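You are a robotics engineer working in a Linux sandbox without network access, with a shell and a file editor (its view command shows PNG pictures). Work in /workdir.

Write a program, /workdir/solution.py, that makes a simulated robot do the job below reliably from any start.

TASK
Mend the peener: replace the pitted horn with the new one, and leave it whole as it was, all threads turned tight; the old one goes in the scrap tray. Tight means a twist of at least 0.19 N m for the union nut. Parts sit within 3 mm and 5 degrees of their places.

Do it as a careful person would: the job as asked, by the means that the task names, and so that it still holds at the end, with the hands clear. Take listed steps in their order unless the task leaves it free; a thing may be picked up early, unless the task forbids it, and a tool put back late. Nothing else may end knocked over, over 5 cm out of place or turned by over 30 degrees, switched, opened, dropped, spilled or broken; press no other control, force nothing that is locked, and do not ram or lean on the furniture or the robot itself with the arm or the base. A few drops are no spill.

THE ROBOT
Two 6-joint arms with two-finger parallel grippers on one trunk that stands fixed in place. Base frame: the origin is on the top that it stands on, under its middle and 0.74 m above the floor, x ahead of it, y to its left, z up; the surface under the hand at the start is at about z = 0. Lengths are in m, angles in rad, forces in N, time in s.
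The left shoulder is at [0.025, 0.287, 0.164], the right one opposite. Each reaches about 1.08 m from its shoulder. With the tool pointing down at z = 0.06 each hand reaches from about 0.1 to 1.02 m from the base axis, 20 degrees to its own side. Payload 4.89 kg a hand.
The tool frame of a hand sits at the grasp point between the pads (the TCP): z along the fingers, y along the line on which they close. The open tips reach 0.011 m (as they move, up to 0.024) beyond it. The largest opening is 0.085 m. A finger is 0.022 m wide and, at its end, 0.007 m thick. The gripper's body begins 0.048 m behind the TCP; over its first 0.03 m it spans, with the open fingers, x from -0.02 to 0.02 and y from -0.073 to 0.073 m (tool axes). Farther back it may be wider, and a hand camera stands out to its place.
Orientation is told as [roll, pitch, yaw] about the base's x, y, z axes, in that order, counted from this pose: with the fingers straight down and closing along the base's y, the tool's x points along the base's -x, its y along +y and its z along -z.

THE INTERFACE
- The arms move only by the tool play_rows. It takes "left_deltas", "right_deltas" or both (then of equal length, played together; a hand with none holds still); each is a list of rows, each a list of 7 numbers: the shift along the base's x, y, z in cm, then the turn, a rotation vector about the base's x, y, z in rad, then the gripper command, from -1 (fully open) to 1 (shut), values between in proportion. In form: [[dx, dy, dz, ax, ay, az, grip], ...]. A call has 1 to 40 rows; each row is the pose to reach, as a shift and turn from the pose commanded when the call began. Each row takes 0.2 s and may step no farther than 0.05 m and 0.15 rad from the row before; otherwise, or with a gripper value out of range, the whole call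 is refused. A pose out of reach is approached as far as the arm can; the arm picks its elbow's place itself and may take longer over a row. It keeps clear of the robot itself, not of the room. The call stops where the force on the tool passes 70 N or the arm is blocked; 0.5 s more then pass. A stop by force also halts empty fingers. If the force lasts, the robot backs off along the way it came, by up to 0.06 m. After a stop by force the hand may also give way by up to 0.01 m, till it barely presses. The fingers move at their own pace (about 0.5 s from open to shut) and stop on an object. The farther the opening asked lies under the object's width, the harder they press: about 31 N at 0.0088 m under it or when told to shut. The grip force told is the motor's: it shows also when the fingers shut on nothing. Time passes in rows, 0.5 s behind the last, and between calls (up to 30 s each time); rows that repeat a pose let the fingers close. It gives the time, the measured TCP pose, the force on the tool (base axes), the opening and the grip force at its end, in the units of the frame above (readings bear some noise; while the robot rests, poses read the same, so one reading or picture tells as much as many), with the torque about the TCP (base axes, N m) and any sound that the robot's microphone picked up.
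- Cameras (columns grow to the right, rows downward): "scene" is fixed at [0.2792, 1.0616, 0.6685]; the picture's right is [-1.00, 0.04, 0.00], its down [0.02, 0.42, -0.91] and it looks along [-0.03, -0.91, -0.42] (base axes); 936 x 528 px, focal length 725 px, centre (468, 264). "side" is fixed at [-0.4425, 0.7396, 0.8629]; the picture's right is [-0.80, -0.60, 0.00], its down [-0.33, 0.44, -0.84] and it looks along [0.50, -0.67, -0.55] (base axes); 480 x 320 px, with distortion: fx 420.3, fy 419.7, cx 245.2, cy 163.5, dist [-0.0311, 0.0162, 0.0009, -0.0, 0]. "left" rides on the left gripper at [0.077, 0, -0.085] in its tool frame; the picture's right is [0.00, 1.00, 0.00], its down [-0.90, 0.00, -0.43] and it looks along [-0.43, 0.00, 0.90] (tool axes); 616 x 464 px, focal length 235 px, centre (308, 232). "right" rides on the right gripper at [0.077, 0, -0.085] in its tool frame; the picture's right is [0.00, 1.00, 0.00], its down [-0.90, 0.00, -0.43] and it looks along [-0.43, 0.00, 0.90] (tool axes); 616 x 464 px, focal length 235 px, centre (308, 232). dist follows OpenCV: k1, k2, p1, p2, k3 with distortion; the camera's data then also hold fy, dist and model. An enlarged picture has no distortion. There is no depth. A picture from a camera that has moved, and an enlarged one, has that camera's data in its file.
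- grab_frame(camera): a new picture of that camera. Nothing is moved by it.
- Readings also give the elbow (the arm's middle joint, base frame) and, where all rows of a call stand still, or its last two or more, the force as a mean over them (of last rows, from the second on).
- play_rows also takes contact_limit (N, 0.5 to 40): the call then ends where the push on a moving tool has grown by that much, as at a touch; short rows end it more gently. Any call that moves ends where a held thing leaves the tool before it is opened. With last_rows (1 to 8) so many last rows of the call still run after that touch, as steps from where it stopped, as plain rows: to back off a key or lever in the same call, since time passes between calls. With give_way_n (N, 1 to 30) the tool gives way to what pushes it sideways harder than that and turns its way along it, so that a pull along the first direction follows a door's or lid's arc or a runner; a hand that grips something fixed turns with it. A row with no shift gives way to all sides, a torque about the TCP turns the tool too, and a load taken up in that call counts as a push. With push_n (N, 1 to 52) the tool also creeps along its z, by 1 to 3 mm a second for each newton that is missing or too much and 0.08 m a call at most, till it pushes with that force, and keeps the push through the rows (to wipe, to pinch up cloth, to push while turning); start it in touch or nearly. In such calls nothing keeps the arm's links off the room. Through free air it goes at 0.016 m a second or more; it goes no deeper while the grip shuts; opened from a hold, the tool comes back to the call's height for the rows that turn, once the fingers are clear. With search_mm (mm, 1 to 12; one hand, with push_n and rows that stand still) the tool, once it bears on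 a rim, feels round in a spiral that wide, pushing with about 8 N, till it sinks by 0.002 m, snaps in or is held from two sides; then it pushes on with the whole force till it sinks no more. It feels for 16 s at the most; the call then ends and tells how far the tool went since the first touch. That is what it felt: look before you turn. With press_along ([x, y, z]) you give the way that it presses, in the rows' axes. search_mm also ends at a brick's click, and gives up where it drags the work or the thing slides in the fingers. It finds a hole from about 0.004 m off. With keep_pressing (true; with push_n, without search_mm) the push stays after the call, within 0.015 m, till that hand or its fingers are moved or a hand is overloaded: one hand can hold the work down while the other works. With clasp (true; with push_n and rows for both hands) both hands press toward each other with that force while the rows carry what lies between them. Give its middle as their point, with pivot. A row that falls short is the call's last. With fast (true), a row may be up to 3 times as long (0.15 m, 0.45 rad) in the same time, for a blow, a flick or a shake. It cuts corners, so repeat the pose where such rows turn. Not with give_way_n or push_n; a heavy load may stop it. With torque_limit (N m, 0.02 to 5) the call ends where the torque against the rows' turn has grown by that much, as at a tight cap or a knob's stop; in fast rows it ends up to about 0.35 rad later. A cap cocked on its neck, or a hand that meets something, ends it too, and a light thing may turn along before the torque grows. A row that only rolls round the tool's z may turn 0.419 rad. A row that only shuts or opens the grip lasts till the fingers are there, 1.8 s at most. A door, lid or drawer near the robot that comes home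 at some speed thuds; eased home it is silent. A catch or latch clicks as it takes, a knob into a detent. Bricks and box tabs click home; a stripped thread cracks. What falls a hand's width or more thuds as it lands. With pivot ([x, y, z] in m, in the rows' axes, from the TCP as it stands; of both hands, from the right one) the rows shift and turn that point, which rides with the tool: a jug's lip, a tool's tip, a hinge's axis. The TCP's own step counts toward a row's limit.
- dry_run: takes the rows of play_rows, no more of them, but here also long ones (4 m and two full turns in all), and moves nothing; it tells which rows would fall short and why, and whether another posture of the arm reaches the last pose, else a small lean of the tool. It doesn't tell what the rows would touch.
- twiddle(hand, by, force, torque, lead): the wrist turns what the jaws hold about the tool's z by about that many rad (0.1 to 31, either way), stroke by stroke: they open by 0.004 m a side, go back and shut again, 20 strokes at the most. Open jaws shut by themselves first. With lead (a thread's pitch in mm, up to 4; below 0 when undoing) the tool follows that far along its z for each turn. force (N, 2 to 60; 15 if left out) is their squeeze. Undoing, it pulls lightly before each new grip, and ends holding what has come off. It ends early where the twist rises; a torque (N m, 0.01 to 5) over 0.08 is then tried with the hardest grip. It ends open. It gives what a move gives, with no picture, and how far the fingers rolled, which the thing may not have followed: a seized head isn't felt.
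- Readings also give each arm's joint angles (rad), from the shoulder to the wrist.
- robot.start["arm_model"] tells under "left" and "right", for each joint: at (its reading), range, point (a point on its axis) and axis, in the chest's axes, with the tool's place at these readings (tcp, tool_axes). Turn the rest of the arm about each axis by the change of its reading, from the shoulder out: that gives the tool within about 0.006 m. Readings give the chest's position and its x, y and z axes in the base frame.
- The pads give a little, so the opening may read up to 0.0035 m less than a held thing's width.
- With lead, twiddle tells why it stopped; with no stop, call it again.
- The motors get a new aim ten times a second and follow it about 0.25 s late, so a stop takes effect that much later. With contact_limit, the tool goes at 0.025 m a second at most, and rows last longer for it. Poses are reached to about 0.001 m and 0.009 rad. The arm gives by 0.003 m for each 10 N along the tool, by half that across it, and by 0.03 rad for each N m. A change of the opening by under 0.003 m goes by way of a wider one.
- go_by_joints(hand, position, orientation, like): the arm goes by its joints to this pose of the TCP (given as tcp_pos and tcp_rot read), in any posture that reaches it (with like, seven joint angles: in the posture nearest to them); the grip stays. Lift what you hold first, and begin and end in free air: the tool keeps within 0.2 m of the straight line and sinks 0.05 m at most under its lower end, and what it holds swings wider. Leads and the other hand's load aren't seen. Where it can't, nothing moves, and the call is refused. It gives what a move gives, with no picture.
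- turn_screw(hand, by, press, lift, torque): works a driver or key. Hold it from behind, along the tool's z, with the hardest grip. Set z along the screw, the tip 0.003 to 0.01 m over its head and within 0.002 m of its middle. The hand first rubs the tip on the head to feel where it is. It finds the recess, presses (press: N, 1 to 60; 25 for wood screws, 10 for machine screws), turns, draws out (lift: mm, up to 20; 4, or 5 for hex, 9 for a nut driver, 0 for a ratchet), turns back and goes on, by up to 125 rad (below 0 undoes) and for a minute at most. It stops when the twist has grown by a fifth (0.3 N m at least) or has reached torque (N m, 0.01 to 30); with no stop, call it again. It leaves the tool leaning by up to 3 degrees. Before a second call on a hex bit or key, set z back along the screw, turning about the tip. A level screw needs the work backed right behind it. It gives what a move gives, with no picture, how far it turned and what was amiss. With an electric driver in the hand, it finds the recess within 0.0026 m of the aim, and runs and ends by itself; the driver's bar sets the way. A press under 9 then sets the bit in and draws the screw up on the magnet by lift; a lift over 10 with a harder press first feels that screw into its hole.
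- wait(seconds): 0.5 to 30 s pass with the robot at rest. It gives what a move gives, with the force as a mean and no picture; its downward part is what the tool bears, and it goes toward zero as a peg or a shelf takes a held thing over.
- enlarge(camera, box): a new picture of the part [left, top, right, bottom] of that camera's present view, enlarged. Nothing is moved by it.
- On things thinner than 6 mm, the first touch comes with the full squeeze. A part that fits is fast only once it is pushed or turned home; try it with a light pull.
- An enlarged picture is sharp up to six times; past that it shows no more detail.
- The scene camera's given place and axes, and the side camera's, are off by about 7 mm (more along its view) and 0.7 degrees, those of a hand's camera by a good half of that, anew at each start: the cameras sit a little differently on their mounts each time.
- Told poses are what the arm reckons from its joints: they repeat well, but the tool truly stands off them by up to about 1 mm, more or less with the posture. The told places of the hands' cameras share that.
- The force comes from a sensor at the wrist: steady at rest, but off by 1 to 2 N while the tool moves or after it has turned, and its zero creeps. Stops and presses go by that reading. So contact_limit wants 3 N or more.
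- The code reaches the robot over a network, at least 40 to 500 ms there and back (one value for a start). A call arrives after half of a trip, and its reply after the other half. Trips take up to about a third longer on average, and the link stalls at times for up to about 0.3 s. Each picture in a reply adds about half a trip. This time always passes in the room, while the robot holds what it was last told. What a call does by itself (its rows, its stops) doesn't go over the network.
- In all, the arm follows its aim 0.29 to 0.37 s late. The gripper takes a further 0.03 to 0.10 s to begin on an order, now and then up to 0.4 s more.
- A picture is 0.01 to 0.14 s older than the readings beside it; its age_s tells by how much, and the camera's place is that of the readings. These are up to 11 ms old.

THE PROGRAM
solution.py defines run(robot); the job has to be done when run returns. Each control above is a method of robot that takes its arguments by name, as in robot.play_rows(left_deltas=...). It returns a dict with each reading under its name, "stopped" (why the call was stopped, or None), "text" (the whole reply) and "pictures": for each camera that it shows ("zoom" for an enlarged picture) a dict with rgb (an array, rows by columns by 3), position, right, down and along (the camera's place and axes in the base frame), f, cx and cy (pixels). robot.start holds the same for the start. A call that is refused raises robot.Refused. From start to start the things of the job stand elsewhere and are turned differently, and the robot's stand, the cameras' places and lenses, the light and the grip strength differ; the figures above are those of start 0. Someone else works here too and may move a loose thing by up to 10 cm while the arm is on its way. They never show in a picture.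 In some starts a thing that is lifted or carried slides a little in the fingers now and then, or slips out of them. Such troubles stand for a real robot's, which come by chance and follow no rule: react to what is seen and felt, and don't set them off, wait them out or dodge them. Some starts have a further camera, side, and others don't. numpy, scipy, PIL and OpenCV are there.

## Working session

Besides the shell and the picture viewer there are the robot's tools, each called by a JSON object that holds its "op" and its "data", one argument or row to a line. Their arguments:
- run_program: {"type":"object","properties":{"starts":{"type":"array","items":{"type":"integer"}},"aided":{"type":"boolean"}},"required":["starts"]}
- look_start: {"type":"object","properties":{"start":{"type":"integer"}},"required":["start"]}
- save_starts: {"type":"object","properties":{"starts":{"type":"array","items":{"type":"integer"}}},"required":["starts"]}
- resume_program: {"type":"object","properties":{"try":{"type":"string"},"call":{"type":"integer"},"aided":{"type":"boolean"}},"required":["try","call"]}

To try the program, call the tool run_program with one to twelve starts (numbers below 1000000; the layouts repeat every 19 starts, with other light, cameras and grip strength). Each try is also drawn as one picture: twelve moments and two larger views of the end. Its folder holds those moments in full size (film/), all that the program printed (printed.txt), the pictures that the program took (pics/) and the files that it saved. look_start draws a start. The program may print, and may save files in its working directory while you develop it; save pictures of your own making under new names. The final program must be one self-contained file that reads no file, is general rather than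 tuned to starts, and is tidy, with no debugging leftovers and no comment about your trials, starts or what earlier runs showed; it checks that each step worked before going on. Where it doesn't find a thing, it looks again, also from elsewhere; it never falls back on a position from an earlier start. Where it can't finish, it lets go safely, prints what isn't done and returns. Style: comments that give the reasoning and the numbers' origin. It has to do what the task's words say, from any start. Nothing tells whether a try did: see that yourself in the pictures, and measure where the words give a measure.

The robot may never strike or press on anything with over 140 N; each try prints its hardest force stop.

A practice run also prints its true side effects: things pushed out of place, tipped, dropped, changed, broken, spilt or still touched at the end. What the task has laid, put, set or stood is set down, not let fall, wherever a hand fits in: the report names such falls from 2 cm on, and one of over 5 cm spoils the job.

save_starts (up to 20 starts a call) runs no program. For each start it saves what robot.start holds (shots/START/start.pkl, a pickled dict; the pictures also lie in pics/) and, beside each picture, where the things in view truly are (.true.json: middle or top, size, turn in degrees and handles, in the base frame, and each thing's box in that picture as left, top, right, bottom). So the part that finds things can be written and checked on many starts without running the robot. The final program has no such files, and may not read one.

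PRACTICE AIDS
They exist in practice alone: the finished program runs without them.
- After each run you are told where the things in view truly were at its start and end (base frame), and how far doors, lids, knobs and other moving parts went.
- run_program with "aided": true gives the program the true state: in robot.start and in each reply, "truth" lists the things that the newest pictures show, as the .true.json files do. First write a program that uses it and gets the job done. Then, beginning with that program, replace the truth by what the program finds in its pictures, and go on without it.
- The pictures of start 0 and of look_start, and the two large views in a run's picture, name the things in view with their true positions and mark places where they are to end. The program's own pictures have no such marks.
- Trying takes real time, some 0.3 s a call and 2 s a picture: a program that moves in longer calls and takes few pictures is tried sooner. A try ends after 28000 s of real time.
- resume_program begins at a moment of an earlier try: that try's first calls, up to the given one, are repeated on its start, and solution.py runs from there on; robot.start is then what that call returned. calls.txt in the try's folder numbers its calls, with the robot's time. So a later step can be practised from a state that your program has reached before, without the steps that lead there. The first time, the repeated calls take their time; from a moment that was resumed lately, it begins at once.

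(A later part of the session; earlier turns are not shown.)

```bash
cd /workdir && sed -n 330,652p src/50_job.py
```

```text
    def holds(self):
        return self.held is not None and self.arm.pinches

    def shut(self):
        self.arm.set_gap(self.span - 12 * MM)   # 9 mm under its width give the whole force
        if abs(self.arm.gap - self.span) > 3.5 * MM:
            raise Trouble(f"the fingers have shut to {self.arm.gap / MM:.0f} mm, which isn't its width")

    def let_go(self):
        self.held = None
        self.arm.set_gap(self.span + PLAY)

    def take(self, part, goals):
        self.reach_for(part, goals)
        pose = self.scene.parts[part]
        if part is NUT and self.scene.seated(part, pose):
            self.unscrew(pose)
        else:
            self.shut()
            self.grip = self.grip.shifted((self.arm.pose.into(pose.p) - self.grip.p) * (1, 0, 1))
        self.held, self.taken, self.offered = part, self.grip, False
        del self.scene.parts[part]
        # A part close by the peener is under its flange, and has to be drawn out first.
        nearest = min((pose.out(part.solid.skin()) - self.scene.peener.p) * (1, 1, 0), key=np.linalg.norm)
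        missing = BODY.radius + 4 * MM - np.linalg.norm(nearest)
        if missing > 0 and not self.scene.on_peener(pose):
            lifted = self.arm.pose.shifted(UP * 3 * MM)
            self.arm.follow([lifted, lifted.shifted(unit(nearest) * missing)], 2 * MM, contact_limit=2 * TOUCH)
        self.rise()

    def place(self, goals):
        """Put the held part at the best of the goals, let go, and see that it rests there. A part that
        has slid far in the fingers, or has not gone on at its last try, is set down to be gripped anew."""
        part, arm, firm = self.held, self.arm, self.check_grip() and not self.offered
        goals = [(price, pose) for price, pose in goals if firm or not self.scene.on_peener(pose)]
        poses = [pose for _, pose in self.ways(arm, part, goals, self.grip, self.span)]
        pose = poses[self.approach([pose @ self.grip.inverse() for pose in poses])]
        pose = self.slide_on(pose) if self.scene.on_peener(pose) else self.set_down(pose)
        self.let_go()
        self.handled, self.scene.parts[part] = part, pose
        self.rise()
        self.confirm(part)
        self.handled = None

    def height_over(self, pose):
        """How far the held part is above that pose."""
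        solid = self.held.solid
        return solid.heights(self.arm.pose @ self.grip)[0] - solid.heights(pose)[0]

    def lower_onto(self, pose, force):
        """Down till it touches, the last of the way slowly since a stop takes a third of a second."""
        fast = self.height_over(pose) - 6 * MM
        return (fast > 3 * MM and self.arm.lift(-fast, 4 * MM, contact_limit=force)
                or self.arm.lift(-self.height_over(pose) - 6 * MM, 1.5 * MM, contact_limit=force))

    def set_down(self, pose):
        """Lower the held part till it rests. Anything that it could land on is over 12 mm high."""
        doubt = 8 * MM if self.check_grip() else 1.5 * SLIDE
        self.check_ground(pose)
        self.arm.follow([self.above(pose @ self.grip.inverse())])
        if not self.lower_onto(pose, TOUCH) or self.height_over(pose) > doubt:
            raise Trouble("it doesn't come to rest at the height that it should")
        note("     rests at %.1f" % (self.height_over(pose) * 1000))  #DEV
        return pose

    def line_up(self, pose):
        """Bring the held part to just over its closest fit on the peener, and tell its seat."""
        part, arm, scene = self.held, self.arm, self.scene

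        def mouth():
            if not self.check_grip():
                raise Trouble("it has slid too far in the fingers")
            return seat.shifted(UP * (part.entry - part.seat + 4 * MM)) @ self.grip.inverse()

        view = arm.look_closely(scene.peener.p + UP * (part.entry - 0.01), 0.1)
        in_hand = [(part.solid, arm.pose @ self.grip)]
        self.sight_peener(view, in_hand)
        draw(view, self.scene.stack() + in_hand, "stack")  #DEV
        seat = Pose(scene.seat(part).p, pose.R)
        tool = mouth()
        for last in ASSEMBLY[:ASSEMBLY.index(part)][-1:]:
            below, others = (last.solid, scene.parts[last]), scene.solids(last) + in_hand
            likeness([view], last, scene.parts[last], others); note("     points", len(view.outline(*below, 1.5 * MM, others)[0]))  #DEV
            if len(view.outline(*below, 1.5 * MM, others)[0]) > 40 and agreement([view], *below, others) < 0.8 * SEEN:
                del scene.parts[last]
                raise Trouble(f"the {last.name} is no longer on its seat")
        if arm.follow([self.above(tool), tool], 5 * MM, contact_limit=TOUCH):
            raise Trouble("it has touched the peener too early")
        arm.settle(mouth(), self.grip.p)
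        return seat

    def slide_on(self, pose):
        """Lower the held part onto its seat on the peener. The fits leave half a millimetre all
        round; where it bears on a rim in spite of the look, the hand feels for the way in."""
        self.offered = True
        part, arm, seat = self.held, self.arm, self.line_up(pose)
        for attempt in range(4):   # a chamfer often lets it in at the second push
            if attempt > 1:
                arm.stay(6, push_n=8, search_mm=3, press_along=[0, 0, -1])
            depth = self.height_over(seat) - (part.entry - part.seat)
            if depth > -4.5 * MM:
                arm.lift(-depth - 7 * MM, 1.2 * MM, contact_limit=2 * TOUCH)
            if self.height_over(seat) - (part.entry - part.seat) < -4.5 * MM:
                break
            note("     on the rim at %.1f" % (self.height_over(seat) * 1000))  #DEV
        for _ in range(2):
            if self.height_over(seat) > 1.5 * MM:
                self.lower_onto(seat, 2 * TOUCH)
        note("     seated at %.1f" % (self.height_over(seat) * 1000), ((arm.pose @ self.grip).p - seat.p) * 1000)  #DEV
        if self.height_over(seat) > 4 * MM:
            raise Trouble(f"it has stopped {self.height_over(seat) / MM:.0f} mm over its seat")
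        return seat

    # ---- the union nut's thread: right-handed, four turns long

    def strokes(self, sense):
        """With the fingers round the nut: open them and roll back, again and again. Each time
        this tells how far the nut has turned so far, and how far the wrist can now turn it."""
        arm, centre, turned = self.arm, self.arm.aim.p, 0.0
        rolls = np.linspace(-2.7, 2.7, 28)
        leeway = arm.leeway([arm.rolled(centre, -UP, roll) for roll in rolls], hand_shape(self.span + PLAY), self.scene.blocks(NUT))
        runs, _ = ndimage.label(leeway.min(1) > 0.5)
        free = rolls[runs == runs[np.argmin(np.abs(rolls - arm.roll(arm.pose)) + 9 * (runs == 0))]]
        if not runs.any() or len(free) < 4:
            raise Trouble("the hand has no room to turn it")
        first, last = free[[0, -1]][::sense]
        for _ in range(int(6 * 2 * np.pi / abs(last - first)) + 3):
            self.let_go()
            arm.twist(first - arm.roll(arm.aim), 0.4)
            tool = arm.rolled(centre + UP * sense * turned * PITCH / (2 * np.pi), -UP, first)
            if np.linalg.norm(tool.p - arm.aim.p) > 0.3 * MM:
                arm.follow([tool])
            start = arm.roll(arm.pose)
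            yield turned, abs(last - first)
            turned += abs(arm.roll(arm.pose) - start)

    def unscrew(self, pose):
        """Undo the nut till it follows a light pull; the arm gives 3 N for each millimetre."""
        arm, thread = self.arm, (NUT.seat - pose.p[2]) / PITCH * 2 * np.pi
        for turned, room in self.strokes(+1):
            self.shut()
            if arm.twist(room, 0.14, PITCH, torque_limit=1.5):
                raise Trouble("it turns too hard")
            if turned + room > thread + 0.5:
                height = arm.pose.p[2]
                if not arm.lift(6 * MM, MM, contact_limit=2 * TOUCH) and arm.pose.p[2] > height + 3.5 * MM:
                    return
        raise Trouble("it doesn't come off its thread")

    def run_down(self, thread):
        """Screw the nut on till the twist rises, slowly near the thread's end so as not to
        overshoot, and tell how far it has turned. The nut runs on at 0.05 N m, and the sensor's zero
        wanders by up to 0.1 N m for each rad that the wrist rolls: so a stroke goes in pieces."""
        for turned, room in self.strokes(-1):
            self.shut()
            while room > 0:
                quick = thread - 2 - turned
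                piece, step, limit = (min(quick, room, 1.4), 0.14, 0.3) if quick > 0.1 else (min(room, 0.5), 0.04, 0.16)
                start = self.arm.roll(self.arm.pose)
                if self.arm.twist(-piece, step, PITCH, torque_limit=limit):
                    return turned + start - self.arm.roll(self.arm.pose)
                turned, room = turned + piece, room - piece
        raise Trouble("it turns and turns without getting tight")

    def pull_tight(self):
        """Turn the nut in small steps up to the twist wanted, and let go. The twist is what
        the wrist's reading falls by when the fingers open, which is free of the sensor's zero."""
        arm = self.arm
        next(self.strokes(-1))
        zero = arm.reading("wrist_torque")[2]
        self.shut()
        for _ in range(35):
            arm.twist(-0.02, 0.03)
            note("     twist %.3f roll %.3f" % (arm.reading("wrist_torque")[2] - zero, arm.roll(arm.pose)))  #DEV
            if arm.reading("wrist_torque")[2] - zero > TIGHT:
                break
        loaded = arm.reading("wrist_torque")[2]
        self.let_go()
        return loaded - arm.reading("wrist_torque")[2]

    # ---- the steps; each tells whether it is done

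    def find_peener(self):
        """Draw both hands back from the wall that they start near, and get to know the bench."""
        scene = self.scene
        if not self.overview:
            for arm in self.arms:
                arm.follow([arm.pose.shifted(0.08 * unit((arm.base - arm.pose.p) * (1, 1, 0)) + 0.08 * UP)])
            self.arm = self.arms[1]
            self.use(self.arms[0])
        self.overview, scene.peener, scene.parts = [], None, {}
        for stations in STATIONS:
            self.overview += self.survey(stations)
            scene.find_peener(self.overview)
            if scene.peener is not None:
                self.calibrate()
                for view in self.overview:
                    view.camera = view.told @ self.arm.correction
                scene.take_in(self.overview)
                self.first_overview = self.overview
            if scene.tray is not None:
                return True
        raise Trouble("the peener or the scrap tray isn't to be seen")

    def find_new_horn(self):
        """Nothing is taken apart before the spare is found, and an arm that can get at it."""
        pose, parts = self.locate(NEW_HORN), self.scene.parts
        try:
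            self.scene.parts = {NEW_HORN: pose}   # as it will be, with the peener open
            arm = self.plan(NEW_HORN, self.seat_goals(NEW_HORN) + self.stopovers(NEW_HORN))[0]
        finally:
            self.scene.parts = parts
        self.use(arm)
        return True

    def bring(self, part, goals, arrived):
        if self.held not in (None, part) and part not in self.scene.parts:
            self.place(self.stopovers(self.held))
            self.survey_afresh()
        if self.held is not part:
            if arrived(part, self.locate(part)):
                return True
            self.take(part, goals(part) + self.stopovers(part))
        self.place(goals(part) + self.stopovers(part))
        return arrived(part, self.scene.parts[part])

    def take_off(self, part):
        return self.bring(part, self.bench_goals, lambda _, pose: not self.scene.on_peener(pose))

    def scrap(self, part):
        return self.bring(part, self.tray_goals, self.scene.in_tray)

    def put_on(self, part):
        """Any part under it that has come off again goes on first."""
        return all(self.bring(each, self.seat_goals, self.scene.seated) for each in ASSEMBLY[:ASSEMBLY.index(part) + 1])

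    def tighten(self, part):
        if not self.put_on(part):
            return False
        self.reach_for(part, self.seat_goals(part))
        thread = (self.scene.parts[part].p[2] - NUT_TIGHT) / PITCH * 2 * np.pi
        turned = self.run_down(thread)
        note("     turned %.2f of %.2f" % (turned, thread))  #DEV
        if turned < thread - np.pi:
            raise Trouble("it binds before it is down")
        twist = self.pull_tight()
        self.scene.parts[part] = upright(*self.scene.peener.p[:2], NUT_TIGHT)
        self.rise()
        self.confirm(part)
        print(f"The {part.name} is down, and has taken a twist of {twist:.2f} N m.")
        return twist > 0.75 * TIGHT

    def check_scrap(self, part):
        """The horn or the tray may have been moved since."""
        self.handled = part
        self.survey_afresh()
        if part in self.scene.parts:
            self.look_round(part.solid.middle(self.scene.parts[part]), (0,), 0.09)
            self.confirm(part)
        return self.scrap(part)

    def recover(self):
        """After trouble, unless the part is still held: forget where it was, and look at the bench afresh."""
        if not self.holds():
            self.let_go()
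            self.scene.parts.pop(self.handled, None)
            self.handled = None
            self.survey_afresh()

    def persist(self, what, step):
        troubled = False
        for _ in range(TRIES):
            note("==", what, self.arm.reply["time_s"], "cpu %.0f" % time.process_time())  #DEV
            try:
                if troubled and self.scene.tray is not None:
                    self.recover()
                troubled = False
                if step():
                    return
            except (Trouble, self.robot.Refused) as trouble:
                print(f"While {what}: {trouble}.")
                note("TROUBLE", what, trouble)  #DEV
                troubled = True
        raise Trouble(f"{what} has failed {TRIES} times")

    def steps(self):
        """The job in its order, as (what it is, what does it)."""
        listed = [("taking off", self.take_off, part) for part in (NUT, CHAMBER, SLEEVE)]
        listed += [("scrapping", self.scrap, OLD_HORN)] + [("putting on", self.put_on, part) for part in ASSEMBLY]
        listed += [("tightening", self.tighten, NUT), ("checking on", self.check_scrap, OLD_HORN)]
        return [("finding the peener", self.find_peener), ("finding the new horn", self.find_new_horn)] + [
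            (f"{verb} the {part.name}", functools.partial(step, part)) for verb, step, part in listed]

    def leave(self):
        """Set down what is still in the hand, and take the hand away from the work."""
        if self.holds():
            try:
                self.place(self.stopovers(self.held))
            except Trouble:
                if self.holds():
                    self.arm.lift(-self.arm.pose.p[2], 0.01, contact_limit=TOUCH)
        self.let_go()
        self.rise()
        self.arm.lift(0.1, 0.03)


def run(robot):
    robot = watched(robot)  #DEV
    job = Job(robot)
    to_do = job.steps()
    try:
        while to_do:
            job.persist(*to_do[0])
            del to_do[0]
        print("The peener is mended, and the pitted horn is in the scrap tray.")
    except Trouble as trouble:
        print(f"Giving up: {trouble}. Not done: {'; '.join(what for what, _ in to_do)}.")
    try:
        job.leave()
    except (Trouble, robot.Refused) as trouble:
        print(f"The hand could not be taken clear: {trouble}.")
    note("END", job.arm.reply["time_s"], "cpu %.0f" % time.process_time())  #DEV
```

```bash
cd /workdir && cat src/40_arm.py src/99_dev.py dev/x_odd.py build.py
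```

```text
# --------------------------------------------------------------------------- the arms

def hand_shape(gap):
    """The gripper as balls in the tool's frame: x, y, z, radius, and the distance that each
    should keep from things. The fingers may come closer than the bulk behind them."""
    half, tip = gap / 2, tip_reach(gap)
    quarter = [(x, half + out, tip - back, 0, 0.005) for x in (0.004, PAD) for out in (0, 0.007)
               for back in (0, 0.009, 0.018, 0.028)]
    quarter += [(PAD, half + 0.014, tip - 0.02, 0, 0.006), (0.02, half + 0.004, tip - 0.039, 0, 0.01),
                (0.02, half + 0.014, tip - 0.041, 0, 0.01), (0.008, half + 0.025, tip - 0.051, 0.007, 0.01),
                (0.02, half / 2 + 0.012, -0.045, 0, 0.01), (0.01, 0.01, -0.048, 0, 0.008),
                (0.008, half / 2 + 0.042, -0.06, 0.008, 0.015), (0.008, 0.06, -0.085, 0.01, 0.015)]
    balls = [np.multiply(quarter, (x, y, 1, 1, 1)) for x in (-1, 1) for y in (-1, 1)]
    body = [(0, 0, z, 0.042, 0.025) for z in (-0.11, -0.145, -0.18)]
    camera = [(0.08, 0, -0.097, 0.03, 0.025), (0.05, 0, -0.115, 0.025, 0.025)]
    return np.concatenate(balls + [body, camera])


def crowding(leeway):
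    """The price of poses, from their Arm.leeway: nothing with all the room wanted, endless at a touch."""
    return np.where(leeway.min(-1) > 0.12, 1.5 * (np.maximum(1 - leeway, 0) ** 2).sum(-1), np.inf)


Linkage = namedtuple("Linkage", "inward forward elbow knuckle wrist slack")


class Arm:
    """One arm: where its links are for a pose of the tool, and its moves."""

    # Lengths between the axes of robot.start["arm_model"]: upper arm, forearm, first to second
    # wrist joint, wrist to TCP, and how far the tool's plane stands inward of the base's axis.
    UPPER, FORE, WRIST, HAND, OFFSET = 0.425, 0.392, 0.100, 0.242, 0.134
    ROLL = 2.85   # the last joint goes to 2.97 rad either way

    def __init__(self, robot, side):
        self.robot, self.side, self.reply = robot, side, robot.start
        self.base = np.add(robot.start["arm_model"][side]["point"][0], robot.start["chest position"])
        self.aim, self.grip = self.pose, -1.0   # what the arm and the fingers were last told
        self.correction = upright(0, 0)   # from the camera's told place to its true one
        self.cast = 0.0                   # the bench's log(red / blue) in this camera
        self.whole = None                 # the latest whole picture
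        self.calibrated = False
        self.setbacks = 0                 # how often it has found no way to a part

    def reading(self, name):
        return np.array(self.reply[f"{self.side}_{name}"], float)

    @property
    def pose(self):
        axes = Rotation.from_euler("xyz", self.reading("tcp_rot")).as_matrix() @ DOWNWARD
        return Pose(self.reading("tcp_pos"), axes)

    @property
    def gap(self):
        return float(self.reading("finger_gap"))

    @property
    def pinches(self):
        """Whether something keeps the fingers from shutting as far as they were told to."""
        return self.gap > (1 - self.grip) * FULL_GAP / 2 + 2.5 * MM

    # ---- kinematics, for the elbow-up posture in which the arm starts

    def linkage(self, p, axis):
        """The links' places for TCPs p with the tool along `axis`; slack is the reach to spare."""
        sign = -np.sign(self.base[1])
        wrist = p - self.HAND * axis
        out = (wrist - self.base) * (1, 1, 0)
        distance = np.linalg.norm(out, axis=-1, keepdims=True)
        sine = np.minimum(self.OFFSET / distance, 1)
        inward = unit(out) * sine + sign * np.cross(UP, unit(out)) * np.sqrt(1 - sine ** 2)
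        forward = sign * unit(np.cross(axis, inward))
        knuckle = wrist - self.WRIST * forward - self.OFFSET * inward
        span = np.linalg.norm(knuckle - self.base, axis=-1, keepdims=True)
        along = (span ** 2 + self.UPPER ** 2 - self.FORE ** 2) / (2 * span)
        rise = np.sqrt(np.maximum(self.UPPER ** 2 - along ** 2, 0))
        way = unit(knuckle - self.base)
        elbow = self.base + way * along + sign * np.cross(way, inward) * rise
        slack = np.minimum.reduce([0.815 - span, span - 0.14, distance - 0.175])[..., 0]
        return Linkage(inward, forward, elbow, knuckle, wrist, slack)

    def roll(self, tool):
        """The last joint's angle, counted like the yaw of a tool that points down."""
        axis, ahead = tool.R[..., 2], -tool.R[..., 0]
        forward = self.linkage(tool.p, axis).forward
        return np.arctan2((np.cross(forward, axis) * ahead).sum(-1), (forward * ahead).sum(-1))

    def rolled(self, p, axis, roll):
        """The tool's pose with that angle of the last joint."""
        x = -turn(-axis * roll) @ self.linkage(p, axis).forward
        return Pose(p, np.array([x, np.cross(axis, x), axis]).T)

    def leeway(self, tools, shape, blocks):
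        """For each pose of the tool and each block: the least distance of hand and arm from it,
        as a share of what they should keep. Three more columns tell the same of the hand's
        distance from its own upper arm, of the reach, and of the last joint's range."""
        tools = Pose(np.array([tool.p for tool in tools]), np.array([tool.R for tool in tools]))
        axis = tools.R[..., 2]
        inward, forward, elbow, knuckle, wrist, slack = self.linkage(tools.p, axis)
        shoulder = self.base + self.OFFSET * inward
        limbs = [(elbow, elbow + 0.15 * inward, 3, 0.065), (elbow, knuckle, 7, 0.048),
                 (knuckle - 0.015 * inward, knuckle + self.OFFSET * inward, 4, 0.048),
                 (wrist - 0.115 * forward, wrist, 3, 0.048), (wrist - 0.015 * axis, wrist + 0.03 * axis, 2, 0.048)]
        hand = tools.p[:, None] + np.einsum("nij,mj->nmi", tools.R, shape[:, :3])
        centres = np.concatenate([hand] + [np.linspace(a, b, n, axis=1) for a, b, n, _ in limbs], 1)
        radius, keep = np.concatenate([shape[:, 3:]] + [[(r, 0.05)] * n for _, _, n, r in limbs]).T
        columns = [((block.distance(centres) - radius) / keep).min(1) for block in blocks]
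        upper, off = unit(elbow - self.base)[:, None], hand - shoulder[:, None]
        off -= upper * np.clip((off * upper).sum(-1, keepdims=True), 0, self.UPPER)
        columns.append((np.linalg.norm(off, axis=-1) - shape[:, 3] - 0.095).min(1) / 0.03)
        return np.transpose(columns + [slack / 0.04, (self.ROLL - np.abs(self.roll(tools))) / 0.1])

    def arc(self, start, end):
        """Poses from start to end, swinging round the arm's own base, where it cannot reach,
        and rolling the way that the last joint's range allows."""
        places = np.array([start.p, end.p]) - self.base
        polar = np.c_[np.hypot(places[:, 0], places[:, 1]), np.arctan2(places[:, 1], places[:, 0]),
                      places[:, 2], [self.roll(start), self.roll(end)]]
        lean = Rotation.from_matrix(swing(start.axis, end.axis)).as_rotvec()
        poses = []
        for share in np.linspace(0, 1, 13):
            radius, bearing, height, roll = polar[0] + share * (polar[1] - polar[0])
            p = self.base + radius * heading(bearing) + height * UP
            poses.append(self.rolled(p, turn(share * lean) @ start.axis, roll))
        return poses

    # ---- moves

    def rows(self, poses):
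        """Rows of (shift, rotation vector) that lead to these poses."""
        start, rows, last = self.aim, [], np.zeros(3)
        for pose in poses:
            spin = Rotation.from_matrix(pose.R @ start.R.T).as_rotvec()
            last = min(spin, spin - 2 * np.pi * unit(spin), key=lambda way: np.linalg.norm(way - last))
            rows.append((pose.p - start.p, last))
        return rows

    def deltas(self, rows):
        return {f"{self.side}_deltas": [[*map(float, np.r_[100 * shift, spin]), self.grip] for shift, spin in rows]}

    def play(self, rows, **options):
        """Play rows; True if a limit among the options has ended them."""
        self.reply = self.robot.play_rows(**self.deltas(rows), **options)
        stopped, (shift, spin) = self.reply["stopped"] or "", rows[-1]
        self.aim = Pose(self.aim.p + shift, turn(spin) @ self.aim.R)
        # After a stop the robot aims at about where the tool is. What is amiss in that fades,
        # since each longer move draws the reckoned aim a little toward the measured pose.
        astray = stopped or "push_n" in options or np.linalg.norm(self.pose.p - self.aim.p) > 8 * MM
        share = 1 if astray else 0.3 * (np.linalg.norm(shift) > 0.01)
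        twist = Rotation.from_matrix(self.pose.R @ self.aim.R.T).as_rotvec()
        self.aim = Pose(self.aim.p + share * (self.pose.p - self.aim.p), turn(share * twist) @ self.aim.R)
        if "left the tool" in stopped:
            raise Trouble("the part has slipped out of the fingers")
        if "passed its limit" in stopped or "blocked" in stopped or (stopped and not options):
            raise Trouble(f"the {self.side} arm was {stopped}")
        if "out of reach" in self.reply["text"]:
            raise Trouble(f"the {self.side} arm has fallen short of its aim")
        return bool(stopped)

    def can_follow(self, poses):
        """Whether the robot's own check of reach and of its own body passes this way."""
        reply = self.robot.dry_run(**self.deltas(self.rows(poses)))
        return "fall short" not in reply["text"]

    def follow(self, poses, step=0.045, **options):
        """Go through the poses in rows of at most `step`; True if a touch has ended the move."""
        poses = [self.aim] + list(poses)
        places = np.array([pose.p for pose in poses])
        axes = Rotation.from_matrix([pose.R for pose in poses])
        lengths = np.maximum(np.linalg.norm(np.diff(places, axis=0), axis=1) / step,
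                             (axes[1:] * axes[:-1].inv()).magnitude() / 0.125)
        marks = np.r_[0, np.cumsum(lengths + 1e-6)]
        at = np.linspace(0, marks[-1], int(marks[-1]) + 2)[1:]
        steps = list(map(Pose, interp1d(marks, places, axis=0)(at), Slerp(marks, axes)(at).as_matrix()))
        return any(self.play(self.rows(steps[i:i + 40]), **options) for i in range(0, len(steps), 40))

    def settle(self, pose, point):
        """Go to a pose so that this point of the tool's frame is right, seen from above. Each move
        ends up to a millimetre off by chance, so only half of a miss is made good at a time."""
        self.follow([pose])
        for _ in range(4):
            miss = (pose.out(point) - self.pose.out(point)) * (1, 1, 0)
            if np.linalg.norm(miss) > 0.45 * MM:
                self.follow([self.aim.shifted(miss / 2)])

    def lift(self, height, step, **options):
        """Move straight up (or down); True if a touch has ended the move."""
        count = min(40, int(abs(height) / step) + 1)
        return self.play([(UP * height * (i + 1) / count, np.zeros(3)) for i in range(count)], **options)

    def twist(self, angle, step, lead=0.0, **options):
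        """Turn about the vertical, rising by `lead` a turn; True if a limit has ended the move."""
        angles = np.linspace(0, angle, int(abs(angle) / step) + 2)[1:]
        return self.play([(UP * lead * a / (2 * np.pi), UP * a) for a in angles], **options)

    def stay(self, count=1, **options):
        return self.play([(np.zeros(3), np.zeros(3))] * count, **options)

    def set_gap(self, gap):
        self.grip = float(np.clip(1 - 2 * gap / FULL_GAP, -1, 1))
        self.stay()

    # ---- its camera

    def look(self):
        """A whole picture. In the first one, most of what lies before the robot is bare bench."""
        picture = self.robot.grab_frame(camera=self.side)["pictures"][self.side]
        view = View(picture, self.pose, self.gap, self.correction, self.cast)
        if self.whole is None:
            near = (np.abs(BENCH[..., :2] - (0.15, 0)) < (0.2, 0.35)).all(-1)
            view.cast = self.cast = np.median(view.warmth(BENCH)[near & view.shows(BENCH)])
        self.whole = view
        keep(view, "whole")  #DEV
        return view

    def look_closely(self, point, size=0.085):
        """An enlarged picture, about `size` high, of what is round that point."""
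        whole = self.whole or self.look()
        point = whole.tool.out(self.pose.into(point))   # the camera has moved with the tool since
        frame = np.array(whole.rgb.shape[1::-1])
        half = frame / 2 * np.clip(size * whole.scale(point) / frame[1], 1 / 6, 1)
        middle = np.clip(whole.pixels(point, whole.told @ self.correction), half, frame - half)
        reply = self.robot.enlarge(camera=self.side, box=[int(edge) for edge in np.r_[middle - half, middle + half]])
        keep(View(reply["pictures"]["zoom"], self.pose, self.gap, self.correction, self.cast), "zoom")  #DEV
        return View(reply["pictures"]["zoom"], self.pose, self.gap, self.correction, self.cast)


#DEVFILE
import os, pickle, time, traceback
np.set_printoptions(precision=4, suppress=True, linewidth=250, legacy='1.25')
LOG = []
COUNT = [0]
def note(*a):
    if LOG: print(*a, file=LOG[0], flush=True); print(*a, file=LOG[1], flush=True)
    else: print(*a)
def tell(part, pose):
    return 'mid %s foot %.4f tilt %.1f bearing %.0f' % (part.solid.middle(pose), pose.p[2], np.degrees(pose.tilt), np.degrees(np.arctan2(pose.axis[1], pose.axis[0])))
def keep(view, tag):
    if not LOG: return
    COUNT[0] += 1
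    d = dict(png=cv2.imencode('.png', view.rgb)[1], f=view.f, centre=view.centre, told=tuple(view.told), camera=tuple(view.camera), tool=tuple(view.tool), gap=view.gap, cast=view.cast)
    pickle.dump(d, open('v%03d_%s.pkl' % (COUNT[0], tag), 'wb'))
    print('   view', COUNT[0], tag, file=LOG[1], flush=True)
DRAWN = [0]
def draw(v, items, tag):
    if not LOG: return
    im = v.rgb.copy(); DRAWN[0] += 1
    for i, (s, p) in enumerate(items):
        _, px, _ = v.outline(s, p, 0.0015, [x for j, x in enumerate(items) if j != i])
        for u in px: cv2.circle(im, tuple(int(k) for k in np.round(u * 16)), 18, (0, 255, 0), -1, cv2.LINE_AA, 4)
    cv2.putText(im, '%d/v%d %s' % (DRAWN[0], COUNT[0], tag), (5, 28), 0, 1, (255, 255, 0), 2)
    cv2.imwrite('d%03d_%s.jpg' % (DRAWN[0], tag), im[..., ::-1])
    names = {id(q.solid): q.name for q in (OLD_HORN, NEW_HORN, SLEEVE, CHAMBER, NUT)}
    pickle.dump((COUNT[0], tag, [(names.get(id(s), 'body'), tuple(p)) for s, p in items]), open('drawn.pkl', 'ab'))
class watched:
    def __init__(self, robot):
        self.r = robot; self.start = robot.start; self.Refused = robot.Refused; self.n = 0; self.truth = {}
        LOG[:] = [open('log.txt', 'w'), open('full.txt', 'w')]
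    def __getattr__(self, name):
        def call(**k):
            self.n += 1
            r = getattr(self.r, name)(**k)
            h = 'left' if 'left_deltas' in k else 'right'
            if name == 'play_rows':
                rows = k[h + '_deltas']
                extra = [l for l in r['text'].split('\n') if not l.startswith(('left', 'right', 'chest', 'time_s', 'stopped'))]
                print('   #%d' % self.n, h[0], len(rows), np.round(rows[-1], 2).tolist(), {a: b for a, b in k.items() if 'deltas' not in a} or '', 't', r['time_s'], *[r[h + '_' + x] for x in ('tcp_pos', 'tcp_rot', 'ft_force', 'wrist_torque', 'finger_gap', 'grasp_force')], (r['stopped'] or '')[:150], extra or '', file=LOG[1], flush=True)
                if any('sound' in e or 'heard' in e for e in extra): note('   SOUND', self.n, extra)
            elif name == 'dry_run' and 'every row' not in r['text']: note('   dry', r['text'][:300])
            t = r.get('truth') or []
            for x in (t['things'] if isinstance(t, dict) else t):
                if 'centre' in x:
                    s = '%s z%s y%s t%s' % (x['centre'], x['foot_top_z'], x['yaw'], x['tilt'])
                    if self.truth.get(x['name']) != s: print('   TRUTH', x['name'], s, file=LOG[1], flush=True)
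                    self.truth[x['name']] = s
            return r
        return call


_rng = [None]
def _take_off(self, part):
    if _rng[0] is None: _rng[0] = np.random.default_rng(int(abs(self.scene.peener.p[0]) * 1e7))
    rng = _rng[0]
    def goals(part):
        b0 = rng.uniform(0, 7)
        return [(price + rng.uniform(0, 1.5), part.solid.resting(*spot, part.lie, b0 + b)) for price, spot in self.scene.free_spots(part, 3) for b in circle(8)]
    done = self.bring(part, goals, lambda _, pose: not self.scene.on_peener(pose))
    if done and part is not SLEEVE and rng.random() < 0.4:
        note("  TEST turn over", part.name)
        g = [(p, q @ part.end_for_end) for p, q in self.bench_goals(part)]
        self.take(part, g); self.place(g)
    return done
Job.take_off = _take_off
_put = Job.put_on; _forgot = set()
def _put_on(self, part):
    if part not in _forgot and part is not NEW_HORN:
        _forgot.add(part); note("  TEST forget", part.name, tell(part, self.scene.parts.pop(part)) if part in self.scene.parts else '')
        if _rng[0].random() < 0.3:
            note("  TEST other arm"); other = self.arms[self.arm is self.arms[0]]; self.use(other); other.calibrated = False; other.correction = upright(0, 0); self.calibrate()
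        self.survey_afresh()
    return _put(self, part)
Job.put_on = _put_on
import glob,sys,re
dev=len(sys.argv)>1
out=''
for f in sorted(glob.glob('/workdir/src/*.py')):
    t=open(f).read()
    if not dev:
        if t.startswith('#DEVFILE'): continue
        t=''.join(l for l in t.splitlines(True) if not l.rstrip().endswith('#DEV'))
    out+=t.rstrip('\n')+'\n\n\n'
out=out.rstrip('\n')+'\n'
for extra in sys.argv[2:]: out+=open(extra).read()
compile(out,'solution.py','exec')
open('/workdir/solution.py','w').write(out); print(len(out.splitlines()),'lines')
```

```bash
cd /workdir && cat src/20_view.py; cat dev/ed.py; cat dev/mock.py; cat dev/t10.py; cat dev/sum.sh
```

```text
# --------------------------------------------------------------------------- seeing

def tip_reach(gap):
    """How far the finger tips stand beyond the TCP. They swing on 57 mm links, which gives the
    11 mm (open) and 24 mm (shut) of the gripper's description."""
    return np.sqrt(0.0572 ** 2 - (gap / 2 - 0.005) ** 2) - 0.0325


def sample(image, u, v):
    return cv2.remap(image, np.asarray(u, np.float32), np.asarray(v, np.float32), cv2.INTER_LINEAR)


def edge_field(rgb, blur):
    """Edge direction as (cos, sin) of twice its angle, about 1 long on a clear edge and near 0
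    elsewhere. Polished steel mirrors what is round it, so contrast and its sign are left out:
    all that stands above the picture's own grain counts alike. Changes of hue weigh more than
    those of brightness, which shadows and sheen make too."""
    image = cv2.GaussianBlur(np.sqrt(rgb.astype(np.float32) + 10), (0, 0), blur)
    image = cv2.transform(image, 2.5 * np.eye(3) - 0.5)
    gx, gy = cv2.Scharr(image, -1, 1, 0), cv2.Scharr(image, -1, 0, 1)
    xx, yy, xy = (cv2.transform(a * b, np.ones((1, 3))) for a, b in ((gx, gx), (gy, gy), (gx, gy)))
    energy = xx + yy
    grain = 6 * np.percentile(energy[energy > 1e-6][::7], 35)
    ridge = cv2.dilate(energy, np.ones((2 * int(blur + 1) + 1,) * 2, np.uint8))
    return np.dstack([xx - yy, 2 * xy]) / (ridge + grain)[..., None]


class View:
    """One picture of a hand's camera, with the pose and the opening that the hand had."""

    def __init__(self, picture, tool, gap, correction, cast):
        self.rgb, self.f = picture["rgb"], picture["f"]
        self.centre = np.array([picture["cx"], picture["cy"]]) - 0.5   # pixel middles are whole
        axes = np.array([picture["right"], picture["down"], picture["along"]]).T
        self.told = Pose(np.array(picture["position"], float), Rotation.from_matrix(axes).as_matrix())
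        self.camera = self.told @ correction
        self.tool, self.gap, self.cast = tool, gap, cast
        self.edge_maps = {}

    def pixels(self, points, camera=None):
        local = (camera or self.camera).into(points)
        return self.centre + self.f * local[..., :2] / np.maximum(local[..., 2:], 1e-3)

    def scale(self, point):
        """Pixels per metre at that point."""
        return self.f / max(self.camera.into(point)[2], 0.03)

    def rays(self, pixels):
        """The pixels' lines of sight (base axes), each as long as one unit of depth."""
        flat = (np.asarray(pixels, float) - self.centre) / self.f
        return np.concatenate([flat, np.ones(flat.shape[:-1] + (1,))], -1) @ self.camera.R.T

    def on_plane(self, pixels, z):
        """Where the pixels' lines of sight meet the level plane at height z."""
        rays = self.rays(pixels)
        return self.camera.p + rays * (z - self.camera.p[2]) / np.minimum(rays[..., 2:], -1e-3)

    def hand_depth(self):
        """For every third pixel, the depth at which it meets the hand's own fingers or body."""
        rows, columns = np.mgrid[1:self.rgb.shape[0] + 2:3, 1:self.rgb.shape[1] + 2:3]
        rays = self.rays(np.dstack([columns, rows])) @ self.tool.R + 1e-12
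        eye = self.tool.into(self.camera.p)
        half, tip = self.gap / 2, tip_reach(self.gap)
        boxes = [((-0.04, -0.075, -0.07), (0.022, 0.075, -0.046))]
        for side in (-1, 1):
            boxes.append(((-0.012, side * (half - 0.7 * MM), -0.07), (0.012, side * (half + 0.015), tip + MM)))
            boxes.append(((-0.02, side * (half + MM), -0.07), (0.02, side * 0.075, tip - 0.034)))
        depth = np.full(rows.shape, np.inf)
        for first, second in boxes:
            a, b = (first - eye) / rays, (second - eye) / rays
            enter, leave = np.minimum(a, b).max(-1), np.maximum(a, b).min(-1)
            depth = np.where((0 < enter) & (enter < leave), np.minimum(enter, depth), depth)
        return depth

    def shows(self, points, others=()):
        """Which points lie in the picture, and behind neither the hand nor one of the other solids."""
        pixels = self.pixels(points)
        inside = np.clip(pixels, 3, np.array(self.rgb.shape[1::-1]) - 4)
        cells = (inside / 3).astype(int)
        depth = self.camera.into(points)[..., 2]
        shown = (inside == pixels).all(-1) & (depth < self.hand_depth[cells[..., 1], cells[..., 0]])
        for solid, pose in others:
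            shown &= ~solid.hides(pose.into(points), pose.into(self.camera.p))
        return shown

    def edge_map(self, blur):
        blur = round(2 ** (round(2 * np.log2(max(blur, 0.7))) / 2), 2)
        if blur not in self.edge_maps:
            self.edge_maps[blur] = edge_field(self.rgb, blur)
        return self.edge_maps[blur]

    def colours(self, points):
        pixels = self.pixels(points)
        return sample(self.rgb, pixels[..., 0], pixels[..., 1])

    def warmth(self, points):
        """log(red / blue) at these points, less that of the blue bench: free of light and colour
        cast, it is 0 on the bench, 0.28 on steel, 0.42 on cream paint and over 1 on red and orange."""
        colours = np.log(self.colours(points) + 4.0)
        return colours[..., 0] - colours[..., 2] - self.cast

    def outline(self, solid, pose, spacing, others=()):
        """The solid's edges that this picture should show: points (base frame), their pixels,
        and the edges' normals in the picture."""
        points, tangents = solid.edges(pose.into(self.camera.p), spacing)
        points, tangents = pose.out(points), tangents @ pose.R.T
        shown = self.shows(points, others)
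        points, tangents = points[shown], tangents[shown]
        pixels = self.pixels(points)
        along = unit(self.pixels(points + 1e-5 * tangents) - pixels)
        return points, pixels, along[:, ::-1] * (1, -1)

    def nearest_edges(self, pixels, normals, reach):
        """For each pixel: the offset along its normal to the best edge within about `reach`
        pixels, and that edge's clearness."""
        steps = np.arange(-np.ceil(2 * reach) - 1, np.ceil(2 * reach) + 2)
        lines = pixels[:, None, :] + steps[None, :, None] * normals[:, None, :]
        values = sample(self.edge_map(1.4), lines[..., 0], lines[..., 1])
        clear = (values * doubled(normals)[:, None, :]).sum(-1)
        low, mid, high = clear[:, :-2], clear[:, 1:-1], clear[:, 2:]
        peaks = np.where((mid >= low) & (mid > high), np.maximum(mid, 0), 0)
        offsets = steps[1:-1] + np.clip(0.5 * (high - low) / np.maximum(2 * mid - low - high, 1e-6), -0.5, 0.5)
        best = np.arange(len(pixels)), np.argmax(peaks * np.exp(-0.5 * (offsets / reach) ** 2), 1)
        return offsets[best], peaks[best]


def doubled(normals):
    return np.c_[normals[:, 0] ** 2 - normals[:, 1] ** 2, 2 * normals[:, 0] * normals[:, 1]]


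def fit_edges(views, solids, model, spread, reaches, others=()):
    """Adjust a model till the edges of its solids lie on those of the pictures.

    model(x) gives the solids' poses and the views' cameras for parameters x, which start at 0 and
    are expected within `spread`. Each round looks for edges within one of `reaches` (mm) and
    takes robust Gauss-Newton steps."""
    spread = np.asarray(spread, float)
    x = np.zeros(len(spread))
    for reach in reaches:
        poses, cameras = model(x * spread)
        matches = []
        for (j, view), (i, solid) in itertools.product(enumerate(views), enumerate(solids)):
            view.camera = cameras[j]
            rest = [pair for k, pair in enumerate(zip(solids, poses)) if k != i] + list(others)
            points, pixels, normals = view.outline(solid, poses[i], 1.2 * MM, rest)
            if len(points):
                per_mm = view.scale(points.mean(0)) * MM
                offsets, clear = view.nearest_edges(pixels, normals, max(reach * per_mm, 1.0))
                matches.append((i, j, poses[i].into(points), pixels + offsets[:, None] * normals,
                                normals / per_mm, clear))
        if not matches:
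            break

        def misses(y):
            poses, cameras = model(y * spread)
            return np.concatenate([((views[j].pixels(poses[i].out(own), cameras[j]) - found) * normals).sum(1)
                                   for i, j, own, found, normals, _ in matches])

        clear = np.concatenate([match[-1] for match in matches])
        miss = misses(x)
        slopes = np.array([(misses(x + 0.01 * e) - miss) / 0.01 for e in np.eye(len(x))]).T
        step = np.zeros(len(x))
        for _ in range(5):
            # Neighbouring edge points err alike, so each counts as no better than 0.3 mm.
            weights = clear ** 2 / (1 + (2 * (miss + slopes @ step) / reach) ** 2) ** 2 / 0.3 ** 2
            weighted = slopes.T * weights
            step = -np.linalg.solve(weighted @ slopes + np.eye(len(x)), weighted @ miss + x)
        x = x + step
    return x * spread


def agreement(views, solid, pose, others=()):
    """How much of the solid's outline the pictures bear out, from 0 to 1."""
    marks = []
    for view in views:
        _, pixels, normals = view.outline(solid, pose, 1.5 * MM, others)
        if len(pixels):
            allowed = max(0.4 * MM * view.scale(pose.p), 0.002 * view.f, 0.9)   # pixels
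            offsets, clear = view.nearest_edges(pixels, normals, allowed)
            marks.extend(clear * np.exp(-0.5 * (offsets / allowed) ** 2))
    return np.sum(marks) / max(len(marks), 40)   # a short piece of outline proves little


def best_matches(views, solid, poses, shifts, others=(), blur=0.55 * MM):
    """Each pose at the shift where its outline meets the most edges, the best of them first."""
    scores = np.zeros((len(poses), len(shifts)))
    for score, pose in zip(scores, poses):
        count = 0
        for view in views:
            points, _, normals = view.outline(solid, pose, 3.5 * blur, others)
            if len(points):
                pixels = view.pixels(points + shifts[:, None])
                values = sample(view.edge_map(blur * view.scale(pose.p)), pixels[..., 0], pixels[..., 1])
                score += np.maximum((values * doubled(normals)).sum(-1), 0).sum(1)
                count += len(points)
        score /= max(count, 30)
    return [poses[i].shifted(shifts[scores[i].argmax()]) for i in np.argsort(-scores.max(1))]


def lattice(*spans):
    """All points of a grid; each span is (first, last, step) in mm."""
    axes = [np.arange(first, last + step / 2, step) for first, last, step in spans]
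    return np.stack(np.meshgrid(*axes, indexing="ij"), -1) * MM


def level_shifts(reach):
    return lattice((-reach, reach, 1), (-reach, reach, 1), (0, 0, 1)).reshape(-1, 3)


def refine(views, solid, pose, spread, others=()):
    """Fit one solid; `spread` is how far it may shift along and turn about the base's axes."""
    middle = pose.out(UP * solid.height / 2)

    def moved(x):
        return Pose(middle + x[:3] + turn(x[3:]) @ (pose.p - middle), turn(x[3:]) @ pose.R)

    cameras = [view.camera for view in views]
    return moved(fit_edges(views, [solid], lambda x: ([moved(x)], cameras), spread, (2, 1.2, 0.7, 0.4), others))


def calibration(views, stack):
    """How the camera truly sits on its mount, and how far the peener stands from where it was
    taken to be, from pictures of its (solid, pose) stack from several sides. The mount is off by
    about 4 mm and 0.01 rad. The middle of the top gives a first answer, all the edges the last."""
    solids, poses = zip(*stack)
    spread = np.array([5 * MM] * 2 + [4 * MM] * 3 + [0.01] * 3)
    top = int(np.argmax([solid.heights(pose)[1] for solid, pose in stack]))
    crown, others = UP * solids[top].height, stack[:top] + stack[top + 1:]
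    seen = [view.pixels(best_matches([view], solids[top], [poses[top]], level_shifts(18), others)[0].out(crown))
            for view in views]

    def model(x):
        return [pose.shifted([x[0], x[1], 0]) for pose in poses], [view.told @ small_pose(x[2:]) for view in views]

    def misses(y):
        placed, cameras = model(y * spread)
        point = placed[top].out(crown)
        return np.concatenate([y] + [(view.pixels(point, camera) - pixel) / (view.scale(point) * MM)
                                     for view, camera, pixel in zip(views, cameras, seen)])

    rough = least_squares(misses, np.zeros(8), loss="soft_l1").x * spread
    x = rough + fit_edges(views, solids, lambda step: model(rough + step), spread, (3, 2, 1.4, 1, 0.6, 0.4, 0.3))
    note("calibration", rough * 1000, x * 1000)  #DEV
    return small_pose(x[2:]), np.array([x[0], x[1], 0])


class F:
    def __init__(s,n):
        import glob; s.f=glob.glob('/workdir/src/%s*.py'%n)[0]; s.t=open(s.f).read()
    def rep(s,a,b):
        assert s.t.count(a)==1,(s.t.count(a),a); s.t=s.t.replace(a,b); open(s.f,'w').write(s.t); return s
    def span(s,a,b,new):
        assert s.t.count(a)==1,(s.t.count(a),a); i=s.t.index(a); j=s.t.index(b,i+1) if b else len(s.t); s.t=s.t[:i]+new+s.t[j:]; open(s.f,'w').write(s.t); return s
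from tools import *
L=load('layouts.pkl'); st=load(sorted(glob.glob('../shots/*/start.pkl'))[0])
class Fake:
    class Refused(Exception): pass
    def __init__(s):
        s.start={k:v for k,v in st.items() if k!='pictures'}; s.s=dict(s.start); s.s['text']=''; s.s['stopped']=None; s.s['time_s']=0; s.job=None; s.nut=0
    def dry_run(s,**k): return {'text':'every row is in reach'}
    def play_rows(s,**k):
        h='left' if 'left_deltas' in k else 'right'; rows=np.array(k[h+'_deltas']); assert 1<=len(rows)<=40,len(rows)
        R=S.Rotation.from_rotvec(np.r_[[[0,0,0]],rows[:,3:6]]); da=(R[1:]*R[:-1].inv()).magnitude(); dp=np.linalg.norm(np.diff(np.r_[[[0,0,0]],rows[:,:3]],axis=0),axis=1)
        assert dp.max()<=5 and (da.max()<=.15 or (dp.max()==0 and da.max()<.419)),(dp.max(),da.max())
        r=rows[-1]; d=s.s=dict(s.s)
        d[h+'_tcp_pos']=np.add(d[h+'_tcp_pos'],r[:3]/100); d[h+'_tcp_rot']=(R[-1]*S.Rotation.from_euler('xyz',d[h+'_tcp_rot'])).as_euler('xyz')
        g=(1-r[6])/2*.085; d[h+'_grasp_force']=0
        if s.job.span and abs(g-s.job.span+.012)<1e-5: g=s.job.span; d[h+'_grasp_force']=31
        d[h+'_finger_gap']=g; d['time_s']+=max(.2*len(rows),dp.sum()/2.5 if 'contact_limit' in k else 0)+.8; d['stopped']=None
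        if 'contact_limit' in k and .125<dp.max()<=.151 and r[2]<0: d['stopped']='touch'; d[h+'_tcp_pos'][2]+=.006
        if k.get('torque_limit')==.16: d['stopped']='torque'
        d[h+'_wrist_torque']=[0,0,.4 if 0<da.max()<.031 and dp.max()==0 else 0]
        return d
class J(S.Job):
    def calibrate(s): s.look_round(s.scene.peener.p+S.UP*.11,(.09,0,0,0),.1); s.arm.calibrated=True
    def confirm(s,p): return s.scene.parts[p]
    def check_grip(s): return True
    def check_ground(s,p): print('   at',S.tell(s.held,p),'tool slant %.0f'%(180-np.degrees(s.arm.pose.tilt)))
    def sight_peener(s,*a): pass
    def recover(s): s.handled=None; s.survey(S.STATIONS[0])
    def survey_afresh(s): s.survey(S.STATIONS[0])
import types; S.likeness=S.agreement=lambda *a:1; S.Arm.look=lambda *a:None; S.Arm.look_closely=lambda *a:types.SimpleNamespace(outline=lambda *a:[[]])
def setup(s):
    T=L[s]; j=J(Fake()); sc=j.scene; j.robot.job=j
    def P(n,dx=0): c=T[n]['centre']; return S.upright(c[0],c[1],0,np.radians(T[n]['yaw']+90))@S.upright(dx,0)
    j.arm=j.arms[1]; j.use(j.arms[0]); j.survey(S.STATIONS[0])
    sc.peener=P('union nut'); sc.parts={p:sc.seat(p) for p in (S.OLD_HORN,S.SLEEVE,S.CHAMBER)}; sc.parts[S.NUT]=S.upright(*sc.peener.p[:2],.072)
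    j.calibrate()
    sc.tray=P('scrap tray'); sc.stand=P('horn stand'); sc.leaflet=P('leaflet',-.094); sc.bare=np.ones(S.BENCH.shape[:2])
    b={1:-87,2:-38,7:-94,8:-21,17:-84}.get(s); h=T['horn']['centre']
    g=S.NEW_HORN.solid.resting(h[0],h[1],0 if b else h[2]-.028,0 if b is None else S.NEW_HORN.lie,np.radians(b or 0))
    j.look_round(np.array(h),(0,0),.1); sc.parts[S.NEW_HORN]=g
    return j
if __name__=='__main__':
  for s in [int(a) for a in sys.argv[1:]] or range(19):
    print('=======',s); j=setup(s)
    try:
        for x in j.steps()[1:]: j.persist(*x)
        j.leave(); print('END',j.arm.reply['time_s'])
    except S.Trouble as e: print('FAIL',e)
import mock
from mock import *
import io,contextlib,copy
rng=np.random.default_rng(int(sys.argv[1])); res=[]
def drop(j,part):
    sc=j.scene; blocks=sc.blocks(part)[1:]
    for _ in range(1000):
        tilt=rng.choice([0,np.pi,part.lie,part.lie,part.lie]); b=rng.uniform(-np.pi,np.pi)
        if part is S.SLEEVE and tilt>3: tilt=0
        p=sc.peener.p+rng.uniform(.04,.22)*S.heading(rng.uniform(0,7))
        floor=0.012 if np.abs(sc.peener.into(p)[:2]).max()<.05 else 0
        def free(p):
            pose=part.solid.resting(p[0],p[1],floor+1e-4,tilt,b); return min(k.distance(pose.out(part.solid.skin())).min() for k in blocks)>0
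        if not free(p): continue
        if tilt==part.lie and not floor:
            for _ in range(int(rng.uniform(0,150))):
                q=p+.001*S.heading(b+np.pi/2)
                if not free(q): break
                p=q
        if p[0]<-.08: continue
        return part.solid.resting(p[0],p[1],floor,tilt,b if tilt else 0)
for it in range(int(sys.argv[2])):
    s=int(rng.integers(19)); out=io.StringIO()
    with contextlib.redirect_stdout(out):
        j=setup(s); sc=j.scene
        for p in (S.NUT,S.CHAMBER,S.SLEEVE): sc.parts[p]=j.bench_goals(p)[0][1]
        sc.parts[S.OLD_HORN]=j.tray_goals(S.OLD_HORN)[0][1]
        k=int(rng.integers(4)); part=S.ASSEMBLY[k]
        for p in S.ASSEMBLY[:k]: sc.parts[p]=sc.seat(p)
        pose=sc.parts[part]=drop(j,part); j.survey(S.STATIONS[0]); t=time.time()
        try: j.persist('x',lambda:j.put_on(part)); ok=True
        except S.Trouble: ok=False
    L_=[l.strip().replace(part.name,'').replace('plan ','') for l in out.getvalue().split('\n') if 'plan' in l or 'TROUBLE' in l]
    print('OK  ' if ok else 'FAIL',s,part.name,S.tell(part,pose),'| %.0fs'%(time.time()-t),*L_[:3],flush=True)
    if not ok:
        d=[k.distance(pose.out(part.solid.skin())).min() for k in sc.blocks(part)]; print('      near',*[(sc.blocks(part)[i].pose.p.round(3),sc.blocks(part)[i].half.round(3),round(d[i],3)) for i in np.argsort(d)[:3] if i]); pickle.dump((s,part.name,{p.name:tuple(q) for p,q in sc.parts.items()}),open('/tmp/fail_%s_%d.pkl'%(sys.argv[1],it),'wb'))
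for d in /workdir/runs/$1_*; do echo "$(basename $d): $(grep -E 'END' $d/log.txt | cut -d' ' -f2) | $(grep -v -E '^$' $d/printed.txt | sed 's/The peener is mended.*/DONE/; s/The union nut is down, and has taken a twist of//; s/While //' | tr '\n' '|' | cut -c1-${2:-600})"; done
```

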